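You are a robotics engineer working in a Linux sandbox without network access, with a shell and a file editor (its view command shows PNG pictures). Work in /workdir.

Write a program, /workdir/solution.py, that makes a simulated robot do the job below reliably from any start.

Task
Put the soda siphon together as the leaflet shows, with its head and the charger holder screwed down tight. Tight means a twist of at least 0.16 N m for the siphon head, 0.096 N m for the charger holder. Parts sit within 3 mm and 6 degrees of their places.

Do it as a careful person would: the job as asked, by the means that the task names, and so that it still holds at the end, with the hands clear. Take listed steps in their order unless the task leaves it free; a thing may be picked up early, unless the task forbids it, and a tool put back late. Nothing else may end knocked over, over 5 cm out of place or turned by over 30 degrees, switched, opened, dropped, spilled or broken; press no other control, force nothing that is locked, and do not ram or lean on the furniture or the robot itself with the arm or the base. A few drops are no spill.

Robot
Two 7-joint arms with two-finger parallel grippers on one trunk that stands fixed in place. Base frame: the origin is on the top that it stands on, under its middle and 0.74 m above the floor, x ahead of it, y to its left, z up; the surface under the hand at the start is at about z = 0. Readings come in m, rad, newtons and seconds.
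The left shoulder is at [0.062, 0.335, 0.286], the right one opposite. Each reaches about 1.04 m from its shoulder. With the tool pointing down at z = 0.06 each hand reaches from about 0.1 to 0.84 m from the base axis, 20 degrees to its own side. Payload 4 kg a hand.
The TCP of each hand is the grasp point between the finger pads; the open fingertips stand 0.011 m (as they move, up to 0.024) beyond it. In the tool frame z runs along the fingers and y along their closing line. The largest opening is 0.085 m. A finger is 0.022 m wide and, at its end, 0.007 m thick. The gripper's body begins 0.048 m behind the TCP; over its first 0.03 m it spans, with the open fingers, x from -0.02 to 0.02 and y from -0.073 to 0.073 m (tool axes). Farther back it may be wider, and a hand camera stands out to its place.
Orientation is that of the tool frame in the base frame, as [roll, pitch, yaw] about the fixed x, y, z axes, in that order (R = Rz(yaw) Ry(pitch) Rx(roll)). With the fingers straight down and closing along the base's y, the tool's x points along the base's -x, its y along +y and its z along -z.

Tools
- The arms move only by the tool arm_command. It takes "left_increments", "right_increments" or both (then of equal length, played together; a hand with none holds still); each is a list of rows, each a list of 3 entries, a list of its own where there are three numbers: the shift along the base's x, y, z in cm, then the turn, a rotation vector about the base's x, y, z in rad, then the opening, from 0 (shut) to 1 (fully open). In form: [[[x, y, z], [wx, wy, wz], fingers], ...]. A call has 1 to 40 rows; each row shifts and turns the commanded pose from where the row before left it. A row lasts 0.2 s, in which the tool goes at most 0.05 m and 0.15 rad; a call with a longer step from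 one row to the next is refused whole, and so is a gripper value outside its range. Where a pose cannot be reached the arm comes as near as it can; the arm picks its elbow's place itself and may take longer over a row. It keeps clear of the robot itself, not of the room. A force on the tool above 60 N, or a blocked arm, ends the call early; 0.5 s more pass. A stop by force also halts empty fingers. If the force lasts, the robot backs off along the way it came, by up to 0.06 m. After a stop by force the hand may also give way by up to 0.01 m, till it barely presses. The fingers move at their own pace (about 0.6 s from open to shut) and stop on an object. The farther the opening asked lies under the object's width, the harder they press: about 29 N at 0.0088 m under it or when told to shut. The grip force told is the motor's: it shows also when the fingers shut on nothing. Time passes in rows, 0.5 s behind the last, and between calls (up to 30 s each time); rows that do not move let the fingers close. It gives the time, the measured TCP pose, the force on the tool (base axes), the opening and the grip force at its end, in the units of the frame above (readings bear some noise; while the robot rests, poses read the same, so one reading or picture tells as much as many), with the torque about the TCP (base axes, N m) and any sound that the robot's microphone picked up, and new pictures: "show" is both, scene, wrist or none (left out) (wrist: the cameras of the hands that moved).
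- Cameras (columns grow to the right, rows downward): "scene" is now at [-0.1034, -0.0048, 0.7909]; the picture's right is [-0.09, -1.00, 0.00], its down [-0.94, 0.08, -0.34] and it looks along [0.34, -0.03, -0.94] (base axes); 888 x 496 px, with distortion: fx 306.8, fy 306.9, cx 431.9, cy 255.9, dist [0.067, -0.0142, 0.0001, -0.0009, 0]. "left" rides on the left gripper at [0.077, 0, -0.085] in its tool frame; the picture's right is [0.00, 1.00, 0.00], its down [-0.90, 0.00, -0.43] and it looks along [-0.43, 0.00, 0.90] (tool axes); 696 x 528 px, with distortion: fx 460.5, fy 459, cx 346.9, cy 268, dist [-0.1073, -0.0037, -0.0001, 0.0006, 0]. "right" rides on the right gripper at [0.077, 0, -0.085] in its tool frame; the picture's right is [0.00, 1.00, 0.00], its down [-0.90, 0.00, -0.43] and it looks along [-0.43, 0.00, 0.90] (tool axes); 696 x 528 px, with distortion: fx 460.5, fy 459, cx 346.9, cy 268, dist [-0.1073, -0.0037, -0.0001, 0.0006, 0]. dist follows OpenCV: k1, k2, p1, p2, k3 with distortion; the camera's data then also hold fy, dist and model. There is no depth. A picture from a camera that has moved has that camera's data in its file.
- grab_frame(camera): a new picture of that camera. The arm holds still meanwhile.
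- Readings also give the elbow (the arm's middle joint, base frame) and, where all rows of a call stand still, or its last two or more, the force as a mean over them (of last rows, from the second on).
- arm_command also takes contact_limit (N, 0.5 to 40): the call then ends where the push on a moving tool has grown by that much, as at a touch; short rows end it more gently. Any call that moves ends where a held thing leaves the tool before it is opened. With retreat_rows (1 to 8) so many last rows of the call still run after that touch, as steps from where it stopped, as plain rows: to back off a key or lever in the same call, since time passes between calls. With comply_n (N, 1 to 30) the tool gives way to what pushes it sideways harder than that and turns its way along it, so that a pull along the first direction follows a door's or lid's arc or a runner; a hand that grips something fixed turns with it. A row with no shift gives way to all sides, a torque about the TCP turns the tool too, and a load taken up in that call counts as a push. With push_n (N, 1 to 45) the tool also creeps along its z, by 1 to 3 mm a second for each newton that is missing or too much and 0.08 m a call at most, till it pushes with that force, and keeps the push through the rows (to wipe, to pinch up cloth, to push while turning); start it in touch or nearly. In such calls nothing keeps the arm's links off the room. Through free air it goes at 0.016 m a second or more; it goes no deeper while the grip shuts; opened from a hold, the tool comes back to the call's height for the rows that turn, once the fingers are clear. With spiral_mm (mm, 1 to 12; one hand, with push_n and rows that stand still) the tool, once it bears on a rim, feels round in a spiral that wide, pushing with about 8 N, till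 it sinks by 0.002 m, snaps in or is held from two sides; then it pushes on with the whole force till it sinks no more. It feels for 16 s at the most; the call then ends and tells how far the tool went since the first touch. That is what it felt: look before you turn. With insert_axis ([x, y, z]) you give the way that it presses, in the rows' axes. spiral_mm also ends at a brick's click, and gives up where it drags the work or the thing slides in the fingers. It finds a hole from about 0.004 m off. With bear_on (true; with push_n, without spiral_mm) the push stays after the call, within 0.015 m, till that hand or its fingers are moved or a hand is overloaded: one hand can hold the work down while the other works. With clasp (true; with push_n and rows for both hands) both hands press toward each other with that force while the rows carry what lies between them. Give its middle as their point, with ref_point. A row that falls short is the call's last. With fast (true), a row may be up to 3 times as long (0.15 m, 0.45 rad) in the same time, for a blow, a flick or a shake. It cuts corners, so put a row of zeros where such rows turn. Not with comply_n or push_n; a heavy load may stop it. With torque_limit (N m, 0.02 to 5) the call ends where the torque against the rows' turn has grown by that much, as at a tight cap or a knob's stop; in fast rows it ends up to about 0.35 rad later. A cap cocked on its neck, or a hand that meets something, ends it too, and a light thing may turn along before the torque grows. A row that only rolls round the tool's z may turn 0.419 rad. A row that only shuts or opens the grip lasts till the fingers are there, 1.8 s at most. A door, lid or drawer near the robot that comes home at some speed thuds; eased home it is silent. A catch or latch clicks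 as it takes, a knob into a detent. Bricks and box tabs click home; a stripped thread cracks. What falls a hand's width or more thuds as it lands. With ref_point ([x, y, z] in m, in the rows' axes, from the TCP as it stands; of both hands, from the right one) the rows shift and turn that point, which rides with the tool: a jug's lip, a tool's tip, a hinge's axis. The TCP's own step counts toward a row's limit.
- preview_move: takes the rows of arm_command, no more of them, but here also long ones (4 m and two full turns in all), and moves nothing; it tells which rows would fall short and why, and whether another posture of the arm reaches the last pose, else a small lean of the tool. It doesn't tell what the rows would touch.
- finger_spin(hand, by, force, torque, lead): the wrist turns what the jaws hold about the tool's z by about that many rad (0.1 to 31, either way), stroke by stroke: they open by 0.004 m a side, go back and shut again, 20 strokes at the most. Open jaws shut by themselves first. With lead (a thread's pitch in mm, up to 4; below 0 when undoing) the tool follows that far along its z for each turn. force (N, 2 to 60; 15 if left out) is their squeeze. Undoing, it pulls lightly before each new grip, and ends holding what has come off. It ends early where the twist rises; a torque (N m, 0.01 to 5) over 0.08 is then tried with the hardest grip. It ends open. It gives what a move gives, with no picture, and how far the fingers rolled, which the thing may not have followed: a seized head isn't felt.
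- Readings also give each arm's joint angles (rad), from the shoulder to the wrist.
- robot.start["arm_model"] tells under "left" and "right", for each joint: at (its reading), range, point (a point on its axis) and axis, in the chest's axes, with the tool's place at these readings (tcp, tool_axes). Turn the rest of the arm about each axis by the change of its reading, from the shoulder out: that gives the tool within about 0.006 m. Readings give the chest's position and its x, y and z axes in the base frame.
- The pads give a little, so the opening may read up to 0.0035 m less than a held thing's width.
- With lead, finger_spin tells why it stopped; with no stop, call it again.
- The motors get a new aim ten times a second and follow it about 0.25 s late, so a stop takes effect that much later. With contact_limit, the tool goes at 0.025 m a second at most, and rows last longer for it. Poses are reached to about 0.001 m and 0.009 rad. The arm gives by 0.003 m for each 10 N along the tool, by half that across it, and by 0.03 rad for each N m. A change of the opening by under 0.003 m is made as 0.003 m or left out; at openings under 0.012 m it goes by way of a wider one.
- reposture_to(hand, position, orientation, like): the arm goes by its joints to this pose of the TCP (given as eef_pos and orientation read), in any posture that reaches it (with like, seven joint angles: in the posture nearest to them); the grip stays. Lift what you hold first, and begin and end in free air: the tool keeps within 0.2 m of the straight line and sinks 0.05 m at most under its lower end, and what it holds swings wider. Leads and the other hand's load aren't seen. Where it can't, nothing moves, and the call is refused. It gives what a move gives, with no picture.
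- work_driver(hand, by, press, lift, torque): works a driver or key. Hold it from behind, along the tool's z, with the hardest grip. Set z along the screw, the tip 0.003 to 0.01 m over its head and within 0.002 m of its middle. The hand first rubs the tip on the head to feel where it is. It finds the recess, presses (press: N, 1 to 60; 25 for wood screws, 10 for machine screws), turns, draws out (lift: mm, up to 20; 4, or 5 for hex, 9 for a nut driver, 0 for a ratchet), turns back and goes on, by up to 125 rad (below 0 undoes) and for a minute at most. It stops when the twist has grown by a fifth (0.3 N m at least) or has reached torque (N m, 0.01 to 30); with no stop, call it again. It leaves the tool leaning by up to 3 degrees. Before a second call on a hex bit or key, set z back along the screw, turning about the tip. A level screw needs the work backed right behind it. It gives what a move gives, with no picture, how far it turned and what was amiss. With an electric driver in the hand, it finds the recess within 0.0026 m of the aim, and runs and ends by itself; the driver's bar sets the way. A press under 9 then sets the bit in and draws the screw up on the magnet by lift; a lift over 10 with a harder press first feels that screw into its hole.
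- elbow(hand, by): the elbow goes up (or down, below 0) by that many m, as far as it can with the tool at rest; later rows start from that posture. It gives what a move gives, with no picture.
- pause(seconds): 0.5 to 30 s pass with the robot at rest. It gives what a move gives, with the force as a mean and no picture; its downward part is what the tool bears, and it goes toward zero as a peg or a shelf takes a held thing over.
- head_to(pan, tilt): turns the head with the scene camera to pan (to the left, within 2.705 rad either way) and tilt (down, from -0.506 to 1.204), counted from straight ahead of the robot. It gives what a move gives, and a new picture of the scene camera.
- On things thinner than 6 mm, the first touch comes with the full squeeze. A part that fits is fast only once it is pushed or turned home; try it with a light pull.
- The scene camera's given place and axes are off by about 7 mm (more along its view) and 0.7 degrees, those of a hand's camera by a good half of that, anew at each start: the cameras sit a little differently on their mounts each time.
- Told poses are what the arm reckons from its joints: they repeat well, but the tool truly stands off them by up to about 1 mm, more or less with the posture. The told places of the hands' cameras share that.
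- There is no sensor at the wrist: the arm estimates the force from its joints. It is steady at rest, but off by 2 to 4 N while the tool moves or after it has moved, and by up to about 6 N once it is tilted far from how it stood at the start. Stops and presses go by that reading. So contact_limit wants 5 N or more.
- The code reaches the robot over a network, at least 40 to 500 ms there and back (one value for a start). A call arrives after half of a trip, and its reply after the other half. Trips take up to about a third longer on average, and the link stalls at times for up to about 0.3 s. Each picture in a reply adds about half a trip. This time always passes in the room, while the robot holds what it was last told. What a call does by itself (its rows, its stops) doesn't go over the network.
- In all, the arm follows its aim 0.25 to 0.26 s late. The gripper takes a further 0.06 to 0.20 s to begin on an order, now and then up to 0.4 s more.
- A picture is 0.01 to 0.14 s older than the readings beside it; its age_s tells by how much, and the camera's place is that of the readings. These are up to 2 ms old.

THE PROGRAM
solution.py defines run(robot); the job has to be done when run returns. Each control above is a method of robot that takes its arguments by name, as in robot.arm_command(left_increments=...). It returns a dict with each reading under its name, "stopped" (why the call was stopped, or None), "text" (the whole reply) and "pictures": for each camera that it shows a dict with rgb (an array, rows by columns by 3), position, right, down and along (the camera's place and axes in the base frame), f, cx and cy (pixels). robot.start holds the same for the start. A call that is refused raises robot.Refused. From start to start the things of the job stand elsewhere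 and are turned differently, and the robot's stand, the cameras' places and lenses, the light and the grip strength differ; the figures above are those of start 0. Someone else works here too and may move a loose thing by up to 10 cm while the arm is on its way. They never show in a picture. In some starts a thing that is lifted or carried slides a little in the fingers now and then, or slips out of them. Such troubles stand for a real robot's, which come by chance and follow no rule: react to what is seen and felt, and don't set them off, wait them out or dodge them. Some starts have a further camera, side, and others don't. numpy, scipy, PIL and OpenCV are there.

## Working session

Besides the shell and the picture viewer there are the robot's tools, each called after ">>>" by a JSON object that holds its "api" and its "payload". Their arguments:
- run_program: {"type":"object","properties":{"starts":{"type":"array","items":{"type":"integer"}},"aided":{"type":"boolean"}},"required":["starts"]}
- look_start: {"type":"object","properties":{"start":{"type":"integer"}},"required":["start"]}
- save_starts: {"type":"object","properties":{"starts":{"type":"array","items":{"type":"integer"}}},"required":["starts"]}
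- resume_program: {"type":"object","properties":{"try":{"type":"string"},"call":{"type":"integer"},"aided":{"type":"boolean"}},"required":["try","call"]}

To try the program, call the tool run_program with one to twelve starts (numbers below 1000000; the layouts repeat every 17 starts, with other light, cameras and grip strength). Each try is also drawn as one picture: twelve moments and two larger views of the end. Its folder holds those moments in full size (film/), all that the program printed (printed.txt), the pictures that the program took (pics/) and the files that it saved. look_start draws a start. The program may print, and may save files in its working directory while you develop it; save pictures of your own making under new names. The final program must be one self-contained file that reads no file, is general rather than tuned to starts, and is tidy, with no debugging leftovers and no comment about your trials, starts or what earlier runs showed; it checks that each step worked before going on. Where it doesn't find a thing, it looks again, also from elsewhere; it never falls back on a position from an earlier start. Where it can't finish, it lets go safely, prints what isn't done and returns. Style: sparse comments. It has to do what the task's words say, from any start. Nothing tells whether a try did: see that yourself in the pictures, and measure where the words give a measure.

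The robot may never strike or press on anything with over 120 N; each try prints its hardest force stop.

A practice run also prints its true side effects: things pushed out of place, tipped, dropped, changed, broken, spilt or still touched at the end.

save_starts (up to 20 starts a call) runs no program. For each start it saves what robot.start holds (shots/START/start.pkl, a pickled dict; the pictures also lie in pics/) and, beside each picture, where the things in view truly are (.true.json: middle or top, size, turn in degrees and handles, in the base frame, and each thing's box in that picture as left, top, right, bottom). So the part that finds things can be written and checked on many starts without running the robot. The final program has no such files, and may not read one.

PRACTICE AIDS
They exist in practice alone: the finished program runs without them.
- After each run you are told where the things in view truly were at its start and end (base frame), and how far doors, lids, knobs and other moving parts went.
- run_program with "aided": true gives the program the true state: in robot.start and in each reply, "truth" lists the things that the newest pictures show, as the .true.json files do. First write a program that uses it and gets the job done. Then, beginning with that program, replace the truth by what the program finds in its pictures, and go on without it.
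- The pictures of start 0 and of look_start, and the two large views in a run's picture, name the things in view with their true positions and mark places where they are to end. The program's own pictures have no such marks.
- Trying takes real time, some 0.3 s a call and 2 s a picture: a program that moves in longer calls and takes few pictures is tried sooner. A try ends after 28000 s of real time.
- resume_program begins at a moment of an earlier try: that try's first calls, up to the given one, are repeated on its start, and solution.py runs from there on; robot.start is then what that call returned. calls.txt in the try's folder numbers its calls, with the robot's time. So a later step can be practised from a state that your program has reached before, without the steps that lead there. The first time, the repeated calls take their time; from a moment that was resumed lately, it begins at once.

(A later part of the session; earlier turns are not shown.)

View /tmp/a.png

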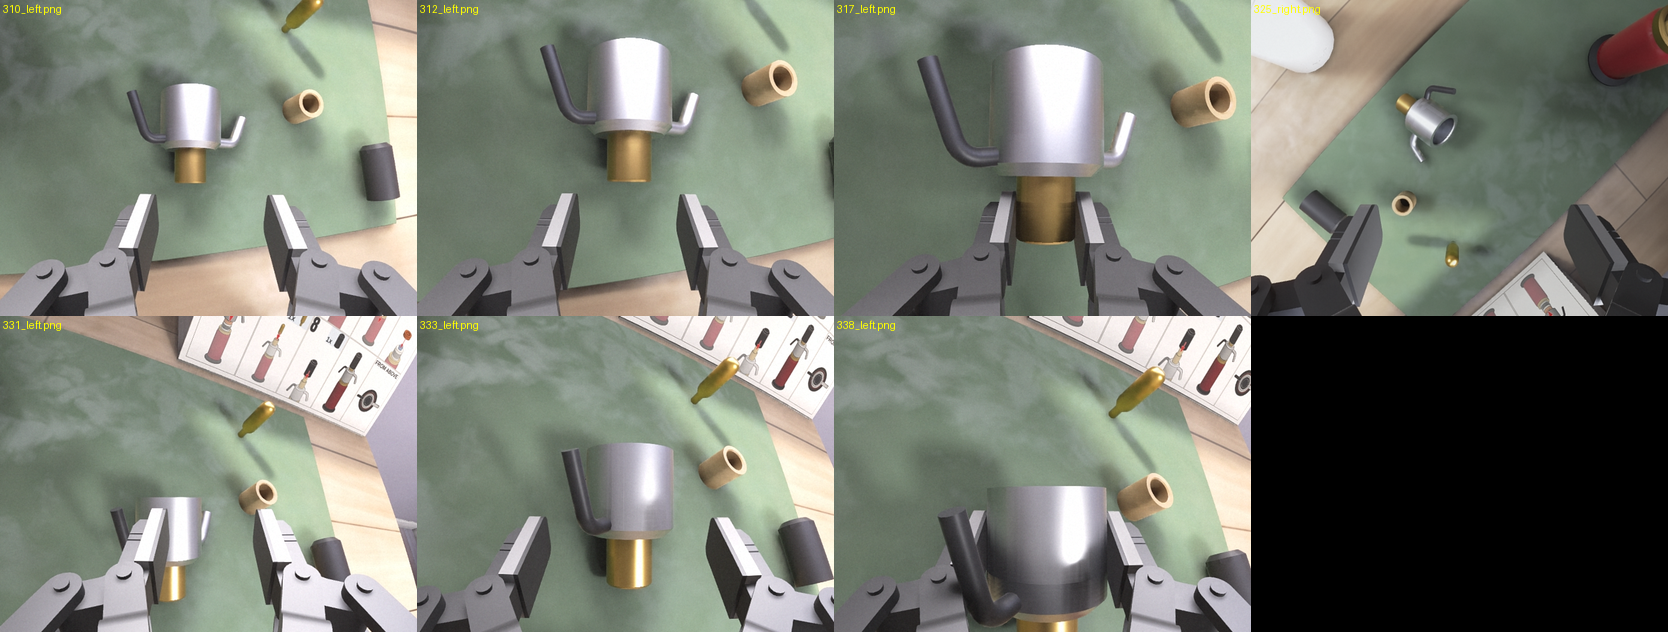

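```bash
cd /workdir && cat src/30_shapes.py | sed -n 100,271p; cat dev/off.py; cat dev/pairs.py
```

```text
        self.bound = np.linalg.norm(self.half)

    def distance(self, points):
        return box_distance(np.abs(points - self.middle) - self.half)

    def hides(self, eye, points):
        ray = eye - points + 1e-12
        t = (self.middle - points + self.half * np.array([-1, 1])[:, None, None]) / ray
        enter, leave = t.min(axis=0).max(axis=1), t.max(axis=0).min(axis=1)
        return (enter < leave) & (leave < 1) & (leave * np.linalg.norm(ray, axis=1) > 0.0012)


class Balls:
    def __init__(self, balls):
        self.centres, self.radii = balls[:, :3], balls[:, 3]
        self.middle = self.centres.mean(axis=0)
        self.bound = (np.linalg.norm(self.centres - self.middle, axis=1) + self.radii).max()

    def distance(self, points):
        return (cdist(points, self.centres) - self.radii).min(axis=1)


class Shape:
    """Lathes and blocks, each with its pose."""

    def __init__(self, *pieces):
        self.pieces = [piece if isinstance(piece, tuple) else (piece, ORIGIN) for piece in pieces]

    def at(self, pose):
        return Shape(*[(piece, pose @ place) for piece, place in self.pieces])

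    def __add__(self, other):
        return Shape(*self.pieces, *other.pieces)

    def distance(self, points, limit=0.15):
        flat = points.reshape(-1, 3)
        best = np.full(len(flat), limit)
        for piece, place in self.pieces:
            near = ((flat - place.map(piece.middle)) ** 2).sum(axis=1) < (piece.bound + limit) ** 2
            if near.any():
                best[near] = np.minimum(best[near], piece.distance(place.unmap(flat[near])))
        return best.reshape(points.shape[:-1])

    def hides(self, eye, points):
        hidden = np.zeros(len(points), bool)
        ray = unit(points - eye)
        for piece, place in self.pieces:
            to = place.map(piece.middle) - eye
            near = ~hidden & (to @ to - (ray @ to) ** 2 < piece.bound ** 2)
            if near.any():
                hidden[near] = piece.hides(place.unmap(eye), place.unmap(points[near]))
        return hidden

    def outline(self, eye, spacing):
        """Points on the edges and silhouettes that can be seen from the eye, and their directions."""
        found = [(piece.outline(place.unmap(eye), spacing), place) for piece, place in self.pieces]
        points = np.vstack([place.map(p) for (p, _), place in found])
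        tangents = np.vstack([t @ place.R.T for (_, t), place in found])
        seen = ~self.hides(eye, points) & (np.abs((unit(points - eye) * tangents).sum(axis=1)) < 0.95)
        return points[seen], tangents[seen]

    def surface(self, spacing):
        found = [(piece.surface(spacing), place) for piece, place in self.pieces]
        return (np.vstack([place.map(s[0]) for s, place in found]), np.vstack([s[1] @ place.R.T for s, place in found]),
                np.concatenate([s[2] for s, _ in found]))


def rod(a, b, radius, colour='dark'):
    """A cylinder between two points; all in mm."""
    a, b = np.array(a, float), np.array(b, float)
    length = np.linalg.norm(b - a)
    profile = [(0, 0, colour), (radius, 0, colour), (radius, length, colour), (0, length, colour)]
    return Lathe(profile, rims=False), Pose(a / 1000, frame_about(b - a))


def bent_rod(radius, colour, *corners):
    return [rod((a[0], 0, a[1]), (b[0], 0, b[1]), radius, colour) for a, b in zip(corners, corners[1:])]


def painted(colour, *corners):
    return [(r, z, colour) for r, z in corners]


# A head that lies on its side can also rest tipped onto its stub by this angle.
NOD = 0.37


class Kind:
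    """A kind of part: its telling colour, its shape, and the band (from, to, in mm) by which it is held."""

    def __init__(self, name, colour, band, profile, extras=()):
        self.name, self.colour, self.band = name, colour, np.array(band) / 1000
        self.body = Lathe(profile)
        self.shape = Shape(self.body, *extras)
        self.radius, self.height = self.body.corner.max(axis=0)
        self.skin = self.shape.surface(0.004)
        self.hull = self.shape.surface(0.009)[0]
        rims = [r * heading(a) + z * UP for r, z in self.body.corner for a in np.arange(24) * np.pi / 12]
        self.hull = np.vstack([self.hull[self.shape.distance(self.hull) > -0.002], rims])
        self.ring = self.height < self.radius
        tips = np.radians(np.arange(80, 100, 0.5))
        tip = min(tips, key=lambda a: ((self.body.corner - self.body.middle[1:]) @ [np.sin(a), -np.cos(a)]).max())
        self.lying = [turn([tip, 0, 0]) @ turn(roll * UP) for roll in ((-0.36, np.pi + 0.36) if extras else (0,))]
        self.reclining = self.lying + [turn(NOD * EAST) @ R for R in self.lying if extras]
        self.rests = [turn(a * UP) for a in (np.radians(np.arange(0, 360, 20)) if extras else (0,))]
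        self.rests += [turn(a * UP) @ R for a in np.radians(np.arange(0, 360, 12)) for R in self.reclining if not self.ring or a < np.pi]
        if self.radius < self.height < 0.063:
            self.rests.append(turn([np.pi, 0, 0]))

    def width_at(self, height):
        outside = self.body.corner[self.body.outer]
        return 2 * outside[outside[:, 1] < height][-1, 0]


BOTTLE = Kind('bottle', 'red', (142, 162),
              painted('dark', (0, 0), (38, 0), (38, 4.7)) + painted('red', (30, 12), (29.9, 114), (29, 124), (27, 130))
              + painted('steel', (19.35, 130), (19.35, 162), (15, 162)) + painted('dark', (15, 130), (0, 10)))
COLLAR = Kind('collar', 'brass', (0, 11), painted('brass', (20.2, 0), (27, 0), (27, 11), (20.2, 11)))
SLEEVE = Kind('sleeve', 'white', (42, 50),
              painted('white', (5.85, 0), (12.3, 0), (14.4, 3.9), (14.4, 42), (18.6, 42), (18.6, 50), (5.85, 50)))
TUBE = Kind('tube', 'blue', (154, 164), painted('blue', (0, 0), (4, 0), (5.1, 3), (5.1, 154), (9, 154), (9, 162), (7.9, 164), (0, 164)))
SEAL = Kind('seal', 'orange', (0, 10), painted('orange', (9.85, 0), (18.1, 0), (18.1, 10), (9.85, 10)))
HEAD = Kind('head', 'brass', (54, 78),
            painted('steel', (20.7, 0), (26.1, 0), (26.1, 45.5), (20.9, 50.4))
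            + painted('brass', (13.4, 50.4), (13.4, 78), (9.5, 78), (9.5, 52), (0, 52)) + painted('steel', (0, 42), (20.7, 42)),
            bent_rod(4.6, 'steel', (24, 41.3), (42.5, 41.3), (49.5, 37.6), (59.3, 16))
            + bent_rod(3.9, 'dark', (-23, 43.3), (-37, 43.3), (-42.2, 39.4), (-54.2, 8.6)))
CHARGER = Kind('charger', 'brass', (40, 58),
               painted('brass', (0, 0), (4.35, 0), (4.35, 8.4), (8.85, 19.7), (8.85, 56.5), (8, 60.1), (4.6, 64), (0, 65)))
HOLDER = Kind('holder', 'dark', (33, 57), painted('dark', (14.4, 0), (17.6, 0), (17.6, 57.1), (12.8, 62), (0, 62), (0, 58), (14.4, 58)))
KINDS = (BOTTLE, COLLAR, SLEEVE, TUBE, SEAL, HEAD, CHARGER, HOLDER)
# The room that the spout and the lever need as the head turns on the bottle.
SWEEP = Shape(Lathe(painted('dark', (0, 150), (59, 150), (65, 158), (65, 205), (0, 205))))

SPAN = 0.085
MOUNT = Pose([0.07685, 0, -0.08455], np.array([[0, 1, 0], [-0.9025, 0, -0.4307], [-0.4307, 0, 0.9025]]).T)


def fingertip(opening):
    """How far the fingertips stand beyond the TCP."""
    return np.sqrt(0.0571 ** 2 - (opening / 2 - 0.0059) ** 2) - 0.0329


def hand_balls(opening):
    """The hand as balls (x, y, z, radius) in the tool frame."""
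    y, tip = opening / 2, fingertip(opening)
    finger = [(x, y + out, tip - back, 0) for x in (-0.011, 0, 0.011) for out in (0, 0.007) for back in (0, 0.01, 0.022)]
    finger += [(x, y + 0.0135, tip - back, 0) for x in (-0.007, 0.007) for back in (0.01, 0.02)]
    finger += [(0, y + 0.008, tip - 0.025, 0.008), (0, y + 0.012, tip - 0.044, 0.012), (0, 0.036 + y / 2, -0.048, 0.016),
               (0, 0.054, -0.072, 0.02), (0, 0.022, -0.066, 0.021), (0.066, 0.028, -0.163, 0.025)]
    body = [(0, 0, -0.068, 0.021), (0, 0, -0.105, 0.04), (0, 0, -0.14, 0.042), (0, 0, -0.18, 0.043),
            (0.083, 0, -0.098, 0.023), (0.055, 0, -0.112, 0.014), (0.066, 0, -0.163, 0.025), (-0.043, 0, -0.1, 0.024)]
    finger = np.array(finger)
    return np.vstack([finger, finger * [1, -1, 1, 1], body])


HAND_BULK = hand_balls(SPAN)[hand_balls(SPAN)[:, 3] > 0.015]
TABLE = Block((-2, -2, -0.2), (2, 2, 0))
POST = Shape(rod((0, 0, 0), (0, 0, 55), 50), rod((0, 0, 100), (-175, 0, 790), 20),
             Block((-0.09, -0.034, 0.085), (0.08, 0.03, 0.104)), Block((-0.04, -0.035, 0), (0.04, 0.035, 0.09)),
             Block((-0.19, -0.05, 0.75), (-0.08, 0.05, 0.85)))
BOARD = Block((-0.16, -0.4, -0.05), (0.16, 0.4, 0.009))
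BOARD_TOP = 0.009
# The two wooden stands, the walls with the window sill, and the corner where the leaflet is, in the work board's frame.
STAND_OF = {TUBE: rod((-20, 260, 0), (-20, 260, 69), 11), CHARGER: rod((-20, -260, 0), (-20, -260, 40), 14.5)}
STANDS = Shape(*STAND_OF.values())
WALLS = Shape(Block((0.388, -2, 0), (1, 2, 2)), Block((-2, 0.61, 0), (2, 1, 2)), Block((0.3, -2, 0.25), (1, 2, 2)))
CORNER = Shape(Block((0.165, -0.63, 0), (0.4, -0.04, 0.275)))
# The leaflet leans back from the middle of its lower edge.
LEAN = Pose([0, 0, 0.005], turn(0.504 * NORTH))
LEAFLET = Shape((Block((-0.002, -0.212, -0.005), (0.2, 0.212, 0.3)), LEAN))
LEAFLET_CORNERS = LEAN.map([(0, 0.21, 0), (0, 0.21, 0.297), (0, -0.21, 0.297), (0, -0.21, 0)])
import os; os.environ['OMP_NUM_THREADS']=os.environ['OPENBLAS_NUM_THREADS']='1'
import pickle,glob,time,json,sys
from sol import *
np.set_printoptions(precision=3,suppress=True,linewidth=170)
K={k.name:k for k in KINDS}
class Mock:
    class Refused(Exception): pass
    def __init__(self,start):
        self.start=start; self.r={k:v for k,v in self.start.items() if k not in('pictures','arm_model')}; self.r['stopped']=None
        self.arm={h:Arm(self.start,h) for h in HANDS}; self.n=0
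    def set(self,h,q):
        p=self.arm[h].pose(q); self.r[h+'_joint angles']=list(q); self.r[h+'_eef_pos']=list(p.p); self.r[h+'_orientation']=list(Rotation.from_matrix(p.R).as_euler('xyz'))
    def reposture_to(self,hand,position,orientation,like):
        self.r['clock']+=1+np.abs(np.array(like)-self.r[hand+'_joint angles']).max()*1.5; self.n+=1
        self.set(hand,np.array(like)); return dict(self.r)
    def arm_command(self,**k):
        for h in HANDS:
            for sh,w,g in k.get(h+'_increments',()):
                q=np.array(self.r[h+'_joint angles']); p=self.arm[h].pose(q)
                self.set(h,self.arm[h].settle(q[None],Pose(p.p+np.array(sh)/100,turn(w)@p.R))[0][0]); self.r[h+'_opening']=g*SPAN
        return dict(self.r)
def load(run,tag,blind=True):
    l,m,b,mo,g,aim,asked,st=pickle.load(open(glob.glob(f'/workdir/runs/{run}*/state_{tag}.pkl')[0],'rb'))
    job=Job(Mock(st)); job.bench=Bench(Pose(*b),job.body.frame)
    job.bench.loose={K[k]:Pose(*v) for k,v in l.items()}; job.bench.mounted={K[k]:Pose(*v) for k,v in m.items()}
    job.bench.lead={k:0.05 for k in KINDS}; job.mount={h:Pose(*v) for h,v in mo.items()}; job.gains=g; job.seated=set(job.bench.mounted); job.done=set(job.seated)
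    for h in HANDS: job.body.robot.set(h,job.body.parked(h))
    job.body.reading.update(job.body.robot.r); job.body.aim={h:job.body.pose(h) for h in HANDS}
    if blind:
        job.look_at=lambda *a:None; job.shot=lambda *a:None; job.check_hold=lambda *a:True; job.gripping=lambda h:True
        job.squeeze=lambda plan:job.body.grip(plan.hand,plan.grasp.width)
    return job
def pic(path):
    d=json.load(open(path[:-4]+'.json')); d['rgb']=cv2.imread(path)[...,::-1].copy(); return d
from off import *
import re
def frames(run):
    d=glob.glob(f'/workdir/runs/{run}*')[0]
    calls=[l.split() for l in open(d+'/calls.txt') if l[0].isdigit()]
    grabs=[int(c[0]) for c in calls if c[3] in('grab_frame','head_to')]
    pics=[f for f in sorted(glob.glob(d+'/pics/*.png'),key=lambda f:int(f.split('/')[-1].split('_')[0])) if not f.split('/')[-1].startswith('000')]
    assert len(grabs)==len(pics),(len(grabs),len(pics))
    return d,dict(zip(grabs,pics))
def shots_at(job,files,openings):
    P=[pic(f) for f in files]; H=[f[:-4].split('_')[-1] for f in files]; T=[told_eye(p)@MOUNT.inv() for p in P]; out=[]
    for p,h,t in zip(P,H,T):
        scr=Shape()
        for tt,op in zip(T,openings): scr+=finger_screen(op).at(tt)+Shape(rod(tt.along(-0.05).p*1000,tt.along(-0.25).p*1000,40))
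        s=Shot(p,t@job.mount[h],scr,t); s.gains=job.gains[h]; out.append(s)
    return out
if __name__=='__main__':
    for s in range(100,112):
        d,F=frames(f'021_start{s}'); txt=open(d+'/printed.txt').read()
        print(s,[(m[0],m[1],[F[c].split('/')[-1] for c in sorted(F) if c<=int(m[1])][-2:]) for m in re.findall(r'DUMP (\w+) [\d.]+ calls (\d+)',txt)])
```

```bash
cd /workdir && cat src/60_find.py
```

```text
# ---------------------------------------------------------------- finding things

# Hue from and to, saturation from and to, brightness from and to.
COLOURS = {
    'red': (-25, 12, 0.32, 2, 0.1, 2), 'orange': (10, 29, 0.34, 2, 0.15, 2), 'brass': (30, 80, 0.33, 2, 0.12, 2),
    'blue': (200, 245, 0.28, 2, 0.15, 2), 'green': (72, 195, 0.06, 0.4, 0.1, 2), 'white': (-99, 399, -1, 0.15, 0.5, 2),
    'steel': (-99, 399, -1, 0.22, 0.15, 2), 'dark': (-99, 399, -1, 0.25, -1, 0.55),
}
BOARD_TINT = np.array([0.86, 1.0, 0.88])
SEARCH_ORDER = (BOTTLE, HEAD, TUBE, SEAL, CHARGER, COLLAR, SLEEVE, HOLDER)


def colour_map(shot, colour):
    if colour not in shot.cache:
        hsv = cv2.cvtColor(shot.rgb * shot.gains / 255, cv2.COLOR_RGB2HSV)
        hsv[..., 0] = (hsv[..., 0] + 60) % 360 - 60
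        low, high = np.reshape(COLOURS[colour], (3, 2)).T
        if colour in ('orange', 'blue'):
            pale = np.maximum(hsv[..., 2:] - 0.8, 0)
            low, high = low - pale * [40, 0.3, 0], high + pale * [40, 0, 0]
        inside = np.clip(np.minimum(hsv - low, high - hsv) / [8, 0.1, 0.2] + 0.5, 0, 1).prod(axis=2)
        glare = shot.rgb[..., 1] > 238
        if colour in ('white', 'steel', 'dark'):
            inside *= 1 - 0.8 * colour_map(shot, 'green') * ~glare
        if colour == 'brass':
            inside = np.maximum(inside, 0.5 * glare)
        shot.cache[colour] = inside.astype(np.float32)
    return shot.cache[colour]


def colour_match(shot, kind, pose, others=Shape()):
    points, normals, colours = kind.skin
    points = pose.map(points)
    seen = (unit(shot.eye.p - points) * (normals @ pose.R.T)).sum(axis=1) > 0.3
    seen[seen] = shot.shows(points[seen], others + kind.shape.at(pose))
    shares = [sample(colour_map(shot, colour), shot.project(points[seen & (colours == colour)])).mean()
              for colour in set(colours) if (seen & (colours == colour)).sum() > max(5, 0.08 * seen.sum())]
    return float(np.mean(shares)) if shares else 0.0


def colour_step(shot, kind, pose, others):
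    """How sharply the part's colour ends at its outline."""
    _, uv, normals, _ = shot.outline(kind.shape.at(pose), pose.map(kind.body.middle), others)
    if len(uv) < 6:
        return 0.0
    inner, outer = (sample(colour_map(shot, kind.colour), uv + side * normals) for side in (-2.5, 2.5))
    return float(np.abs(inner - outer).mean())


def standing_out(shot):
    """How much each pixel differs from the surface around it."""
    if 'out' not in shot.cache:
        small = cv2.resize(shot.rgb, None, fx=0.25, fy=0.25, interpolation=cv2.INTER_AREA).astype(np.uint8)
        ground = cv2.resize(cv2.medianBlur(small, 31), tuple(shot.size)).astype(np.float32)
        shot.cache['out'] = np.tanh(np.abs(np.log((shot.rgb + 20) / (ground + 20))).max(axis=2) / 0.3)
    return shot.cache['out']


def find_board(shot):
    """The work board's pose from a picture that shows most of it. It is greener than the rest of the room."""
    grid = lattice(EAST, NORTH, 0.9, 0.004) + BOARD_TOP * UP
    side = round(np.sqrt(len(grid)))
    rgb, seen = sample(shot.rgb, shot.project(grid).reshape(side, side, 2)) + 10, shot.shows(grid).reshape(side, side)
    green = np.log(rgb[..., 1] / rgb[..., 0])
    vote = ((green > np.median(green[seen]) + 0.07) - 0.35) * seen
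    score = cv2.blur(vote, tuple(np.round(2 * BOARD.half[[1, 0]] / 0.004).astype(int)))
    return Pose(grid[score.argmax()] * [1, 1, 0], np.eye(3)) if score.max() > 0.15 else None


class Bench:
    """What is known of the work place: the loose parts, those on the bottle (in its frame), and where lost ones were."""

    def __init__(self, board, frame):
        self.board, self.frame, self.leaflet = board, frame, CORNER
        self.loose, self.mounted, self.lost, self.lead = {}, {}, {}, {}
        self.mirages = {kind: [] for kind in KINDS}

    def pose(self, kind):
        return self.loose[BOTTLE] @ self.mounted[kind] if kind in self.mounted else self.loose[kind]

    def remove(self, kind):
        pose = self.pose(kind)
        (self.mounted if kind in self.mounted else self.loose).pop(kind)
        return pose

    def shape(self, kind):
        return sum((part.shape.at(pose) for part, pose in self.mounted.items() if kind is BOTTLE), kind.shape)

    def floor(self):
        return Shape(TABLE, (BOARD, self.board))

    def surrounds(self):
        return self.frame + (WALLS + self.leaflet).at(self.board)

    def fixtures(self):
        return self.surrounds() + STANDS.at(self.board)

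    def things(self, *without):
        kinds = [*self.loose, *(self.mounted if BOTTLE in self.loose and BOTTLE not in without else ())]
        return sum((kind.shape.at(self.pose(kind)) for kind in kinds if kind not in without), Shape())

    def clutter(self, *without):
        return self.fixtures() + self.things(*without)

    def obstacles(self, *without):
        """The clutter, and all the space in which a lost bottle may be standing."""
        if BOTTLE not in self.lost:
            return self.clutter(*without)
        height = max([BOTTLE.height] + [pose.p[2] + kind.height for kind, pose in self.mounted.items()])
        foot = self.lost[BOTTLE] * [1000, 1000, 0]
        return self.clutter(*without) + Shape(rod(foot, foot + 1000 * (height + BOARD_TOP) * UP, 130))

    def room(self):
        return self.floor() + self.obstacles()

    def off_board(self, points):
        return box_distance(np.abs(self.board.unmap(points)[..., :2]) - BOARD.half[:2])

    def level(self, points):
        return BOARD_TOP * (self.off_board(points) < 0)

    def on_edge(self, kind, pose):
        off = self.off_board(pose.map(kind.hull))
        return off.min() < 0.003 and off.max() > -0.003

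    def fit_rim(self, corners, pose, shots, reaches):
        """Slides and turns a four-cornered thing on the table till its rim lies on edges."""
        rim = Shape(Wire(np.stack([corners, np.roll(corners, 1, axis=0)], axis=1)))
        return fit(rim, pose, np.zeros(3), shots, lambda p: np.r_[p.p[2], p.axis[:2]] / 1e-5, self.frame, reaches, 0.001)

    def fit_board(self, shots, reaches):
        x, y = BOARD.half[:2]
        found = self.fit_rim(np.array([(x, y, 0), (-x, y, 0), (-x, -y, 0), (x, -y, 0)]) + BOARD_TOP * UP, self.board, shots, reaches)
        if found.support > 0.15:
            self.board = found.pose

    def find_leaflet(self, shot):
        """Finds the leaflet by its pale left margin. Till then, the whole corner where it stands is kept clear of."""
        margin, others = np.linspace(*LEAFLET_CORNERS[:2], 40), self.frame + self.things()

        def paleness(pose):
            inner, outer = (sample(shot.rgb, shot.project(pose.map(margin + y * NORTH)))[:, 2] + 10 for y in (-0.005, 0.007))
            seen = shot.shows(pose.map(margin), others)
            return np.clip(np.log(inner / outer) / 0.08, -1, 1)[seen].sum() / max(seen.sum(), 25)
        rough = max((self.board @ ORIGIN.shifted([0.18, y, 0]) for y in np.arange(-0.45, -0.22, 0.003)), key=paleness)
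        found = self.fit_rim(LEAFLET_CORNERS, rough, [shot], (12, 8, 5, 3, 2, 1.2))
        if found.support > 0.5 and paleness(found.pose) > 0.7:
            self.leaflet = LEAFLET.at(self.board.inv() @ found.pose)

    def white_balance(self, shots):
        points = self.board.map(lattice(0.14 * EAST, 0.38 * NORTH, 1, 0.05) + BOARD_TOP * UP)
        seen = [(shot, points[shot.shows(points, self.frame)]) for shot in shots]
        rgb = np.vstack([BOARD_TINT] + [sample(shot.rgb, shot.project(part)) for shot, part in seen if len(part)])
        return np.clip(BOARD_TINT / np.median(rgb / np.maximum(rgb[:, 1:2], 1), axis=0), 0.8, 1.25).astype(np.float32)

    def settled(self, kind, pose):
        """The pose that a part sinks to where it lies across the board's edge."""
        for _ in range(3):
            middle, points = pose.map(kind.body.middle), pose.map(kind.hull)
            arm = points - middle
            best = linprog([1, 0, 0], np.c_[-np.ones(len(arm)), -arm[:, 1], arm[:, 0]], points[:, 2] - self.level(points),
                           bounds=[(None, None), (-0.15, 0.15), (-0.15, 0.15)]).x
            pose = nudged(pose, middle, np.r_[0, 0, best, 0])
        return pose

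    def resting(self, kind, pose):
        """A prior for the fit: the part touches the table or the board and is inclined as it is now."""
        floor, rise, edge = self.floor(), pose.axis[2], self.on_edge(kind, pose)
        if pose.map(kind.hull)[:, 2].min() > 0.03:
            return near(pose, kind.body.middle, 0.003, 0.1)

        def prior(p):
            points = p.map(kind.hull)
            touch = floor.distance(points[points[:, 2] < 0.03 + points[:, 2].min()], 1.0).min() / 0.0008
            if abs(rise) < 0.7:
                return np.r_[touch, (p.axis[2] - rise) / (0.25 if edge else 0.05)]
            return np.r_[touch, p.axis[:2] / (0.25 if edge else 0.03 if kind is TUBE else 0.006)]
        return prior

    def refit(self, kind, pose, shots, reaches=(6, 4, 3, 2, 1.2, 1.2)):
        others = self.clutter(kind)
        found = fit(self.shape(kind), pose, kind.body.middle, shots, self.resting(kind, pose), others, reaches, 0.0006)
        found.colour = max(colour_match(shot, kind, found.pose, others) for shot in shots)
        if kind is CHARGER:
            # Its polished rim mirrors the table and gives poor edges.
            found.support += 0.5 * max(0, *(colour_step(shot, kind, found.pose, others) - 0.5 for shot in shots))
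        sunk, back = -self.floor().distance(found.pose.map(kind.hull)).min(), unit(shots[0].eye.p - found.pose.p)
        found.pose = found.pose.shifted(np.clip(sunk, 0, 0.004) * back / max(back[2], 0.5))
        return found

    def lookalikes(self, kind, pose):
        """A rough pose, and the ways of lying that look like it."""
        middle, starts = pose.map(kind.body.middle), [pose]
        if kind in (HOLDER, SLEEVE, CHARGER) and abs(pose.axis[2]) < 0.7:
            starts.append(self.settled(kind, pose.turned(turn(np.pi * UP), middle)))
        if kind is HEAD:
            starts += [pose.turned(turn(roll * pose.axis), middle) for roll in (-0.35, 0.35, np.pi - 0.7, np.pi, np.pi + 0.7)]
            nod = np.sign(pose.axis[2] + NOD / 2) * NOD * np.cross(UP, pose.axis)
            starts += [start.turned(turn(nod), middle) for start in starts[:3]]
        if self.on_edge(kind, pose):
            starts += [self.settled(kind, start) for start in starts[:2]]
        if kind.ring:
            starts += [Pose(middle - kind.body.middle, np.eye(3)).turned(turn(0.3 * heading(a)), middle) for a in np.arange(4) * np.pi / 2]
        return starts

    def resolve(self, kind, poses, shots, lead=0.0):
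        """Fits a loose part from rough poses. `lead` is how much better they have fitted so far than the part end for end."""
        fits = [self.refit(kind, start, shots) for pose in poses for start in self.lookalikes(kind, pose)]
        axes = np.array([found.pose.axis for found in fits])
        askew = np.abs(axes[:, 2:] - [R[2, 2] for R in kind.reclining]).min(axis=1).clip(0, 0.15) * (not self.on_edge(kind, poses[0]))
        merits = [found.merit for found in fits] + lead * (axes @ poses[0].axis > 0) - askew
        best = fits[merits.argmax()]
        rivals = merits[axes @ best.pose.axis < 0]
        best.lead = min(merits.max() - rivals.max(), 0.12) if len(rivals) else 0.0
        return best

    def track(self, kind, shot, earlier=()):
        """Follows a loose part from its last known pose. Returns how far it has moved, or None if it isn't there."""
        pose = self.loose[kind]
        middle = pose.map(kind.body.middle)
        slides = lattice(EAST, NORTH, 0.008, max(2 * shot.pixel_size(middle), 0.0005))
        slid = slide_search([shot], self.shape(kind), pose, kind.body.middle, slides, self.clutter(kind))[1]
        found = self.resolve(kind, [pose, slid], [shot], self.lead[kind])
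        if not self.credible(kind, found, 0.3, faint=True):
            return None
        self.lead[kind] = found.lead
        moved = np.linalg.norm(found.pose.map(kind.body.middle) - middle)
        if earlier and moved < 0.005:
            both = self.refit(kind, found.pose, [shot, *earlier], (3, 2, 1.2, 1.2))
            found = both if both.support > found.support - 0.08 else found
        self.loose[kind] = found.pose
        return moved

    def locate(self, shots, cover=Shape()):
        """Fits the bottle with all that is on it to close pictures, and shifts the second to agree with the first."""
        before, shape, others, top = self.loose[BOTTLE], self.shape(BOTTLE), self.clutter(BOTTLE) + cover, BOTTLE.height * UP
        expected = before.map(top) * [1, 1, 0] + top + self.level(before.p) * UP

        def standing(pose):
            return np.r_[(pose.map(top) - expected) / [0.004, 0.004, 0.0005], pose.axis[:2] / 0.004]
        slid = slide_search(shots[:1], shape, before, top, lattice(EAST, NORTH, 0.007, 0.0005), others, blur=1.2)[1]
        found = max((fit(shape, start, top, shots[:1], standing, others) for start in (before, slid)), key=lambda found: found.support)
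        if len(shots) > 1:
            start = found.pose if found.support > 0.3 else before
            register(shots[1], shape.at(start), start.map(top), others)
            found = fit(shape, start, top, shots, standing, others, (3, 2, 1.2, 1.2), np.array([1e-6, 0.002]))
            shots[1].centre = shots[1].centre + (found.slip[1] if found.seen else 0)
        if found.support > 0.3:
            self.loose[BOTTLE] = found.pose
        return found.support > 0.3

    def inspect(self, kind, shots, starts=None, play=0.001, tilt=0.02, cover=Shape()):
        """Fits a part that is on the bottle, from the likeliest of some poses in the bottle's frame."""
        others, top = self.clutter(kind) + cover, kind.height * UP
        starts = [self.loose[BOTTLE] @ start for start in starts or [self.mounted[kind]]]
        if len(starts) > 5:
            starts.sort(key=lambda start: -slide_search(shots, kind.shape, start, top, np.zeros((1, 3)), others, 4, 2.5)[0])
        fits = [fit(kind.shape, start, top, shots, near(start, top, [play, play, 0.003], [tilt, tilt, 0.2]), others, play=1e-5)
                for start in starts[:5]]
        return max(fits, key=lambda found: found.support)

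    def find_spout(self, shot):
        """Notes which way the head on the bottle is turned, from the edges of its spout and lever."""
        pose = self.pose(HEAD)
        prongs, others = Shape(*HEAD.shape.pieces[1:]), self.clutter(HEAD) + Shape(HEAD.body).at(pose)

        def score(spin):
            _, uv, normals, _ = shot.outline(prongs.at(pose.rolled(spin)), pose.p, others, 3)
            return len(uv) * edge_match(shot, uv[None], normals, 1.2)[0] if len(uv) > 3 else 0.0
        self.mounted[HEAD] = self.mounted[HEAD].rolled(max(np.arange(72) * np.pi / 36, key=score))

    def presence(self, kind, found, shots):
        """How sure it is that a part on the bottle is there: its edges and colour show, and the edges behind it don't."""
        part, behind, showing = kind.shape.at(found.pose), self.things(kind), [np.zeros(1)]
        for shot in shots:
            points, uv, normals, _ = shot.outline(behind, found.pose.map(kind.height * UP), pixels=3)
            hidden = part.hides(shot.eye.p, points)
            if hidden.any():
                offset, strength = shot.edges(uv[hidden], normals[hidden], 1.5)
                showing.append(strength * np.exp(-0.35 * offset ** 2))
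        colour = max(colour_match(shot, kind, found.pose, behind) for shot in shots)
        return found.support + 0.3 * colour - np.concatenate(showing).mean()

    def seeds(self, shot, kind):
        """Pixels where the part's colour stands out over the open table."""
        width, height = shot.size
        uv = np.dstack(np.meshgrid(np.arange(4, width, 8), np.arange(4, height, 8))).astype(float)
        points = shot.on_level(uv.reshape(-1, 2), 0.1 if kind in (BOTTLE, TUBE) else 0.02)
        free = (points[:, 0] > -0.15) & (np.abs(points[:, 1]) < 0.85) & shot.shows(points, self.clutter(kind), border=0)
        mask = cv2.resize(free.reshape(uv.shape[:2]).astype(np.float32), (width, height))
        pixels = np.clip(0.6 * kind.radius * shot.focal[0] / shot.eye.p[2], 2, 30)
        heat = cv2.GaussianBlur(colour_map(shot, kind.colour) * standing_out(shot) * mask, (0, 0), pixels)
        found = []
        while len(found) < 5 and heat.max() > 0.05:
            found.append(np.unravel_index(heat.argmax(), heat.shape)[::-1])
            cv2.circle(heat, tuple(map(int, found[-1])), int(3.5 * pixels), 0, -1)
        return np.array(found, float)

    def guesses(self, shot, kind, seed):
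        """Resting poses near a seed, each slid over the table to where its outline fits best."""
        others = self.clutter(kind)
        marked = kind.skin[0][kind.skin[2] == kind.colour].mean(axis=0)
        leaning = [turn(0.17 * heading(a)) for a in np.arange(4) * np.pi / 2 if kind is BOTTLE]
        for R in kind.rests + leaning:
            pose = Pose([0, 0, -(kind.hull @ R.T)[:, 2].min()], R)
            spot = shot.on_level(seed, pose.map(marked)[2] + BOARD_TOP / 2)[0]
            pose = pose.shifted((spot - pose.map(marked)) * [1, 1, 0])
            middle = pose.map(kind.body.middle)
            slides = lattice(EAST, NORTH, 0.016 + 0.45 * kind.body.bound, max(2.5 * shot.pixel_size(middle), 0.001))
            slides[:, 2] = self.level(middle + slides) - self.level(middle)
            yield slide_search([shot], self.shape(kind), pose.shifted(self.level(middle) * UP), kind.body.middle, slides, others)

    def candidates(self, kind, shot):
        for seed in self.seeds(shot, kind):
            ranked = sorted(self.guesses(shot, kind, seed), key=lambda guess: -guess[0])
            tried = [self.refit(kind, pose, [shot]) for score, pose in ranked[:4] if score > 0.1]
            best = max(tried, key=lambda found: found.merit, default=None)
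            if best and best.support > 0.3 and best.colour > (0.1 if best.support > 0.55 else 0.3):
                yield best.pose

    def credible(self, kind, found, seen, faint):
        stands = Shape(*[stand for part, stand in STAND_OF.items() if part is not kind or found.pose.axis[2] < 0.9])
        hull, others = found.pose.map(kind.hull), self.things(kind) + stands.at(self.board)
        clear = others.distance(hull).min() > -0.005 and self.surrounds().distance(hull).min() > (-0.02 if found.support > 0.6 else -0.005)
        alike = found.support > 0.48 and found.colour > (0.15 if found.support > 0.64 else 0.4)
        shadowed = faint and found.colour > 0.8 and found.support > {HOLDER: 0.3, COLLAR: 0.4}.get(kind, np.inf)
        return clear and (alike or shadowed) and found.seen > seen * (0.7 if kind is TUBE else 1)

    def deceptive(self, kind, pose):
        """Whether close looks have failed twice to bear out a part in this place."""
        return sum(np.linalg.norm(pose.map(kind.body.middle) - place) < 0.02 for place in self.mirages[kind]) > 1

    def spot(self, kinds, shots, seen=0.7, faint=False):
        """Searches pictures for parts, and notes those that all the pictures bear out."""
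        for kind in sorted(kinds, key=SEARCH_ORDER.index):
            best, tried = None, []
            for pose in (pose for shot in shots for pose in self.candidates(kind, shot)):
                if self.deceptive(kind, pose) or any(np.linalg.norm(pose.p - place) < 0.002 for place in tried):
                    continue
                tried.append(pose.p)
                found = self.resolve(kind, [pose], shots)
                if self.credible(kind, found, seen, faint) and (best is None or found.merit > best.merit):
                    best = found
                    if best.merit > 0.88:
                        break
            if best:
                self.loose[kind], self.lead[kind] = best.pose, best.lead
                self.lost.pop(kind, None)

    def review(self, shot):
        """Gives up the loose parts that are not where a picture should show them, so that they hide nothing."""
        for kind in [kind for kind in self.loose if kind is not BOTTLE]:
            found = self.refit(kind, self.loose[kind], [shot])
            if found.seen > 0.7 and not self.credible(kind, found, 0.7, faint=True):
                self.lost[kind] = self.remove(kind).p

    def lose(self, kind, shots=()):
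        """Gives up a part's pose. Unless the pictures show the part anew, that place is noted as a mirage."""
        pose = self.remove(kind)
        self.lost[kind] = pose.p
        self.spot([kind], shots)
        if kind in self.lost:
            self.mirages[kind].append(pose.map(kind.body.middle))
```

```bash
cd /workdir && cat src/40_motion.py
```

```text
# ---------------------------------------------------------------- motion

Plan = namedtuple('Plan', 'cost hand way grasp posture', defaults=(None, None))


class Setback(Exception):
    """A step did not work; it can be tried again after a new look."""


class Blocked(Setback):
    """An arm has no way to its goal."""


class Lost(Setback):
    """A search of the whole table has not found a part."""


def link_balls(points):
    """Balls along the links of many postures: upper arm first, then forearm and wrist."""
    runs = [(1, 3, 8, 0.055), (3, 5, 6, 0.05), (5, 6, 3, 0.048)]
    centres = [points[:, a] + (points[:, b] - points[:, a]) * i / n for a, b, n, _ in runs for i in range(n)]
    radii = np.concatenate([np.full(n, r) for _, _, n, r in runs])
    radii[[0, 8, 14]] = 0.07, 0.068, 0.058
    return np.stack(centres, axis=1), radii


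class Body:
    """Moves the two arms clear of the things in the room."""
    PARK = np.array([0, 0.1, 0, 1.1, 0, 1.9])

    def __init__(self, robot):
        self.robot = robot
        self.reading = dict(robot.start)
        self.arm = {hand: Arm(robot.start, hand) for hand in HANDS}
        self.aim = {hand: self.pose(hand) for hand in HANDS}
        self.asked = {hand: SPAN for hand in HANDS}
        self.load = {hand: np.empty((0, 3)) for hand in HANDS}
        self.trail = {hand: [] for hand in HANDS}
        bases = [rod(np.r_[arm.point[0, :2], 0] * 1000, np.r_[arm.point[0, :2], 0.25] * 1000, 48) for arm in self.arm.values()]
        self.frame = POST + Shape(*bases)
        self.random = np.random.default_rng(0)

    def pose(self, hand):
        return Pose(self.reading[hand + '_eef_pos'], Rotation.from_euler('xyz', self.reading[hand + '_orientation']).as_matrix())

    def joints(self, hand):
        return np.array(self.reading[hand + '_joint angles'])

    def opening(self, hand):
        return self.reading[hand + '_opening']

    def force(self, hand):
        return np.array(self.reading[hand + '_contact_force'])

    def call(self, name, **arguments):
        reply = getattr(self.robot, name)(**arguments)
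        self.reading.update(reply)
        return reply

    def balls(self, hand, opening=None):
        load = self.load[hand]
        return np.vstack([hand_balls(self.opening(hand) if opening is None else opening), np.c_[load, np.full(len(load), 0.001)]])

    def parked(self, hand):
        return np.r_[self.PARK, self.joints(hand)[6]]

    def standing(self, hand, q):
        """The balls that an arm fills in a posture."""
        centres, radii = link_balls(self.arm[hand].forward(q[None])[0])
        balls = self.balls(hand)
        return np.vstack([np.c_[centres[0], radii], np.c_[self.arm[hand].pose(q).map(balls[:, :3]), balls[:, 3]]])

    def taken(self, hand, q, poses):
        """The room that an arm takes up on its way from a posture through some poses."""
        postures = [q]
        for pose in poses:
            postures.append(self.arm[hand].settle(postures[-1][None], pose, steps=6)[0][0])
        return Shape(Balls(np.vstack([self.standing(hand, q) for q in postures])))

    def screen(self, hand):
        """An arm as a shape that blocks the view."""
        points = 1000 * np.vstack([self.arm[hand].forward(self.joints(hand)[None])[0][0, [1, 3, 5]], self.pose(hand).along(-0.05).p])
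        return Shape(*[rod(a, b, radius) for a, b, radius in zip(points, points[1:], (50, 46, 40))])

    def gaps(self, hand, postures, room, balls=None, other=None):
        """For each posture the arm's least clearance. The hand is kept from the room only if its balls are given."""
        points, _, p, R = self.arm[hand].forward(postures)
        centres, radii = link_balls(points)
        upper, upper_radii = centres[:, :7], radii[:7]
        exposed = slice(3, len(radii) if balls is None else None)
        balls = HAND_BULK if balls is None else balls
        centres = np.concatenate([centres, balls[:, :3] @ R.transpose(0, 2, 1) + p[:, None]], axis=1)
        radii = np.r_[radii, balls[:, 3]]
        gap = (room.distance(centres[:, exposed]) - radii[exposed]).min(axis=1)
        ends, end_radii = centres[:, 14:, None], radii[14:, None]
        gap = np.minimum(gap, (np.linalg.norm(ends - upper[:, None], axis=-1) - end_radii - upper_radii).min(axis=(1, 2)))
        other = self.standing(OTHER[hand], self.joints(OTHER[hand]) if other is None else other)
        other = other[other[:, 3] > 0]
        apart = np.linalg.norm(centres[:, :, None] - other[:, :3], axis=-1) - radii[:, None] - other[:, 3]
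        return np.minimum(gap, apart.min(axis=(1, 2)))

    def strain(self, hand, postures):
        """How awkward each posture is, counting the way there."""
        arm = self.arm[hand]
        points = arm.forward(postures)[0]
        way = np.abs(postures - self.joints(hand))
        tight = np.maximum(0.45 - arm.slack(postures), 0)
        crossing = np.maximum(-0.05 - points[:, 5, 1] * np.sign(arm.point[0, 1]), 0)
        return (0.1 * way.sum(axis=1) + 0.25 * way[:, :3].max(axis=1) + 4 * (0.7 - points[:, 3, 2]) + 8 * tight ** 2
                + 0.5 * (postures[:, 5] < 0) + 5 * crossing)

    def follow(self, hand, poses, room, start=None, other=None, margin=0.012):
        """The easiest posture at the first pose from which the arm can go through them all, and its strain."""
        arm = self.arm[hand]
        first = arm.postures(poses[0]) if start is None else start[None]
        q, cost = first, np.zeros(len(first))
        for pose in poses:
            if not len(q):
                return None, np.inf
            q, reached = arm.settle(q, pose)
            gap = self.gaps(hand, q, room, other=other)
            keep = reached & (arm.slack(q) > 0.07) & (gap > margin)
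            cost = np.maximum(cost, self.strain(hand, q) + 20 * np.maximum(0.05 - gap, 0))
            first, q, cost = first[keep], q[keep], cost[keep]
        return (first[cost.argmin()], cost.min()) if len(q) else (None, np.inf)

    def choose(self, plans, room, alone=True):
        """The best plan that its arm can follow, with its first posture; alone means with the other arm parked."""
        waiting, best = [(plan.cost, i, False) for i, plan in enumerate(plans)], None
        heapq.heapify(waiting)
        while waiting and (best is None or waiting[0][0] < best.cost - 0.1):
            _, i, reachable = heapq.heappop(waiting)
            cost, hand, way, _, _ = plans[i]
            if reachable:
                q, strain = self.follow(hand, way, room, other=self.parked(OTHER[hand]) if alone else None)
                if cost + strain < (best.cost if best else np.inf):
                    best = plans[i]._replace(cost=cost + strain, posture=q)
            elif len(postures := self.arm[hand].postures(way[-1])):
                heapq.heappush(waiting, (cost + self.strain(hand, postures).min(), i, True))
        return best

    def line(self, hand, goal, opening=None, step=0.035, arc=0.12, **options):
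        """Moves the tool straight to the goal. Returns why it stopped early, if it did."""
        if opening is not None:
            self.asked[hand] = float(np.clip(opening, 0, SPAN))
        shift, spin = goal.p - self.aim[hand].p, rotvec(goal.R @ self.aim[hand].R.T)
        n = int(np.clip(np.ceil(max(np.linalg.norm(shift) / step, np.linalg.norm(spin) / arc)), 1, 40))
        rows = [[list(100 * shift / n), list(spin / n), self.asked[hand] / SPAN]] * n
        stopped = self.call('arm_command', **{hand + '_increments': rows}, **options)['stopped']
        short = np.linalg.norm(self.pose(hand).p - goal.p) > 0.008 and np.linalg.norm(self.force(hand)) < 10
        self.aim[hand] = self.pose(hand) if stopped or short else goal
        return stopped or ('fell short' if short else None)

    def grip(self, hand, opening):
        self.line(hand, self.aim[hand], opening)
        return self.opening(hand)

    def passable(self, hand, a, b, room, balls, margin):
        n = int(np.abs(b - a).max() / 0.05) + 2
        way = a + np.linspace(0, 1, n)[:, None] * (b - a)
        gap = self.gaps(hand, way, room, balls)
        p = self.arm[hand].forward(way)[2]
        away = np.minimum(np.linalg.norm(p - p[0], axis=1) * 0.2 + gap[0], np.linalg.norm(p - p[-1], axis=1) * 0.2 + gap[-1])
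        return bool((gap > np.minimum(margin, away - 0.003)).all())

    def route(self, hand, goal, room):
        """Postures to pass on the way to the goal, by the shortest clear way through raised ones and those it came by."""
        arm, start, balls = self.arm[hand], self.joints(hand), self.balls(hand)
        if self.passable(hand, start, goal, room, balls, 0.03):
            return [goal]
        nodes = [start, goal, *self.trail[hand]]
        for q in (start, goal, (start + goal) / 2):
            pose = arm.pose(q)
            for shift in (0.08 * UP, 0.2 * UP, -0.07 * pose.axis, [0.1, 0, 0.1], [0.15, -0.5 * pose.p[1], 0.4 - pose.p[2]]):
                raised, reached = arm.settle(q[None], pose.shifted(shift), steps=6)
                if reached[0] and arm.slack(raised[0]) > 0.05:
                    nodes.append(raised[0])
            nodes += [np.r_[self.PARK, q[6]], np.r_[self.PARK[:4], q[4:]], np.r_[q[0], 0.1, q[2], 1.1, q[4:]]]
        for margin, extra in ((0.03, 0), (0.02, 30), (0.012, 60), (0.008, 120)):
            around = np.array(nodes)[self.random.integers(len(nodes), size=extra)]
            nodes = np.vstack([nodes, around + self.random.normal(size=(extra, 7)) * [0.35, 0.25, 0.35, 0.25, 0.5, 0.4, 0.5]])
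            nodes = np.vstack([nodes[:2], nodes[2:][(self.gaps(hand, nodes[2:], room, balls) > 0.02) & (arm.slack(nodes[2:]) > 0.05)]])
            length = np.abs(nodes[:, None] - nodes).max(axis=2) + 0.3
            ways, done = [(0.0, [0])], set()
            while ways:
                ways.sort(key=lambda way: way[0] + length[way[1][-1], 1] * (way[1][-1] != 1))
                cost, way = ways.pop(0)
                if way[-1] in done or (len(way) > 1 and not self.passable(hand, nodes[way[-2]], nodes[way[-1]], room, balls, margin)):
                    continue
                if way[-1] == 1:
                    return list(nodes[way[1:]])
                done.add(way[-1])
                ways += [(cost + length[way[-1], i], way + [i]) for i in range(len(nodes)) if i not in done]
        raise Blocked(f'no clear way for the {hand} arm')

    def swing_to(self, hand, q, depth=0):
        """Goes by the joints, in stages that keep the tool near a straight line."""
        arm, start = self.arm[hand], self.joints(hand)
        share = np.linspace(0, 1, 9)[:, None]
        p = arm.forward(start + share * (q - start))[2]
        bent = np.linalg.norm(p - p[0] - share * (p[-1] - p[0]), axis=1).max() > 0.15
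        if not bent and p[:, 2].min() > min(p[0, 2], p[-1, 2]) - 0.035:
            goal = arm.pose(q)
            try:
                reply = self.call('reposture_to', hand=hand, position=list(goal.p), like=list(q),
                                  orientation=list(Rotation.from_matrix(goal.R).as_euler('xyz')))
                self.aim[hand] = self.pose(hand) if reply['stopped'] else goal
                if reply['stopped']:
                    raise Setback(reply['stopped'])
                return
            except self.robot.Refused:
                pass
        if depth == 3:
            raise Blocked(f'the {hand} arm finds no way')
        self.swing_to(hand, (start + q) / 2, depth + 1)
        self.swing_to(hand, q, depth + 1)

    def travel(self, hand, q, room):
        if np.abs(q - self.joints(hand)).max() > 0.01:
            self.trail[hand] = self.route(hand, q, room)
            for via in self.trail[hand]:
                self.swing_to(hand, via)
```

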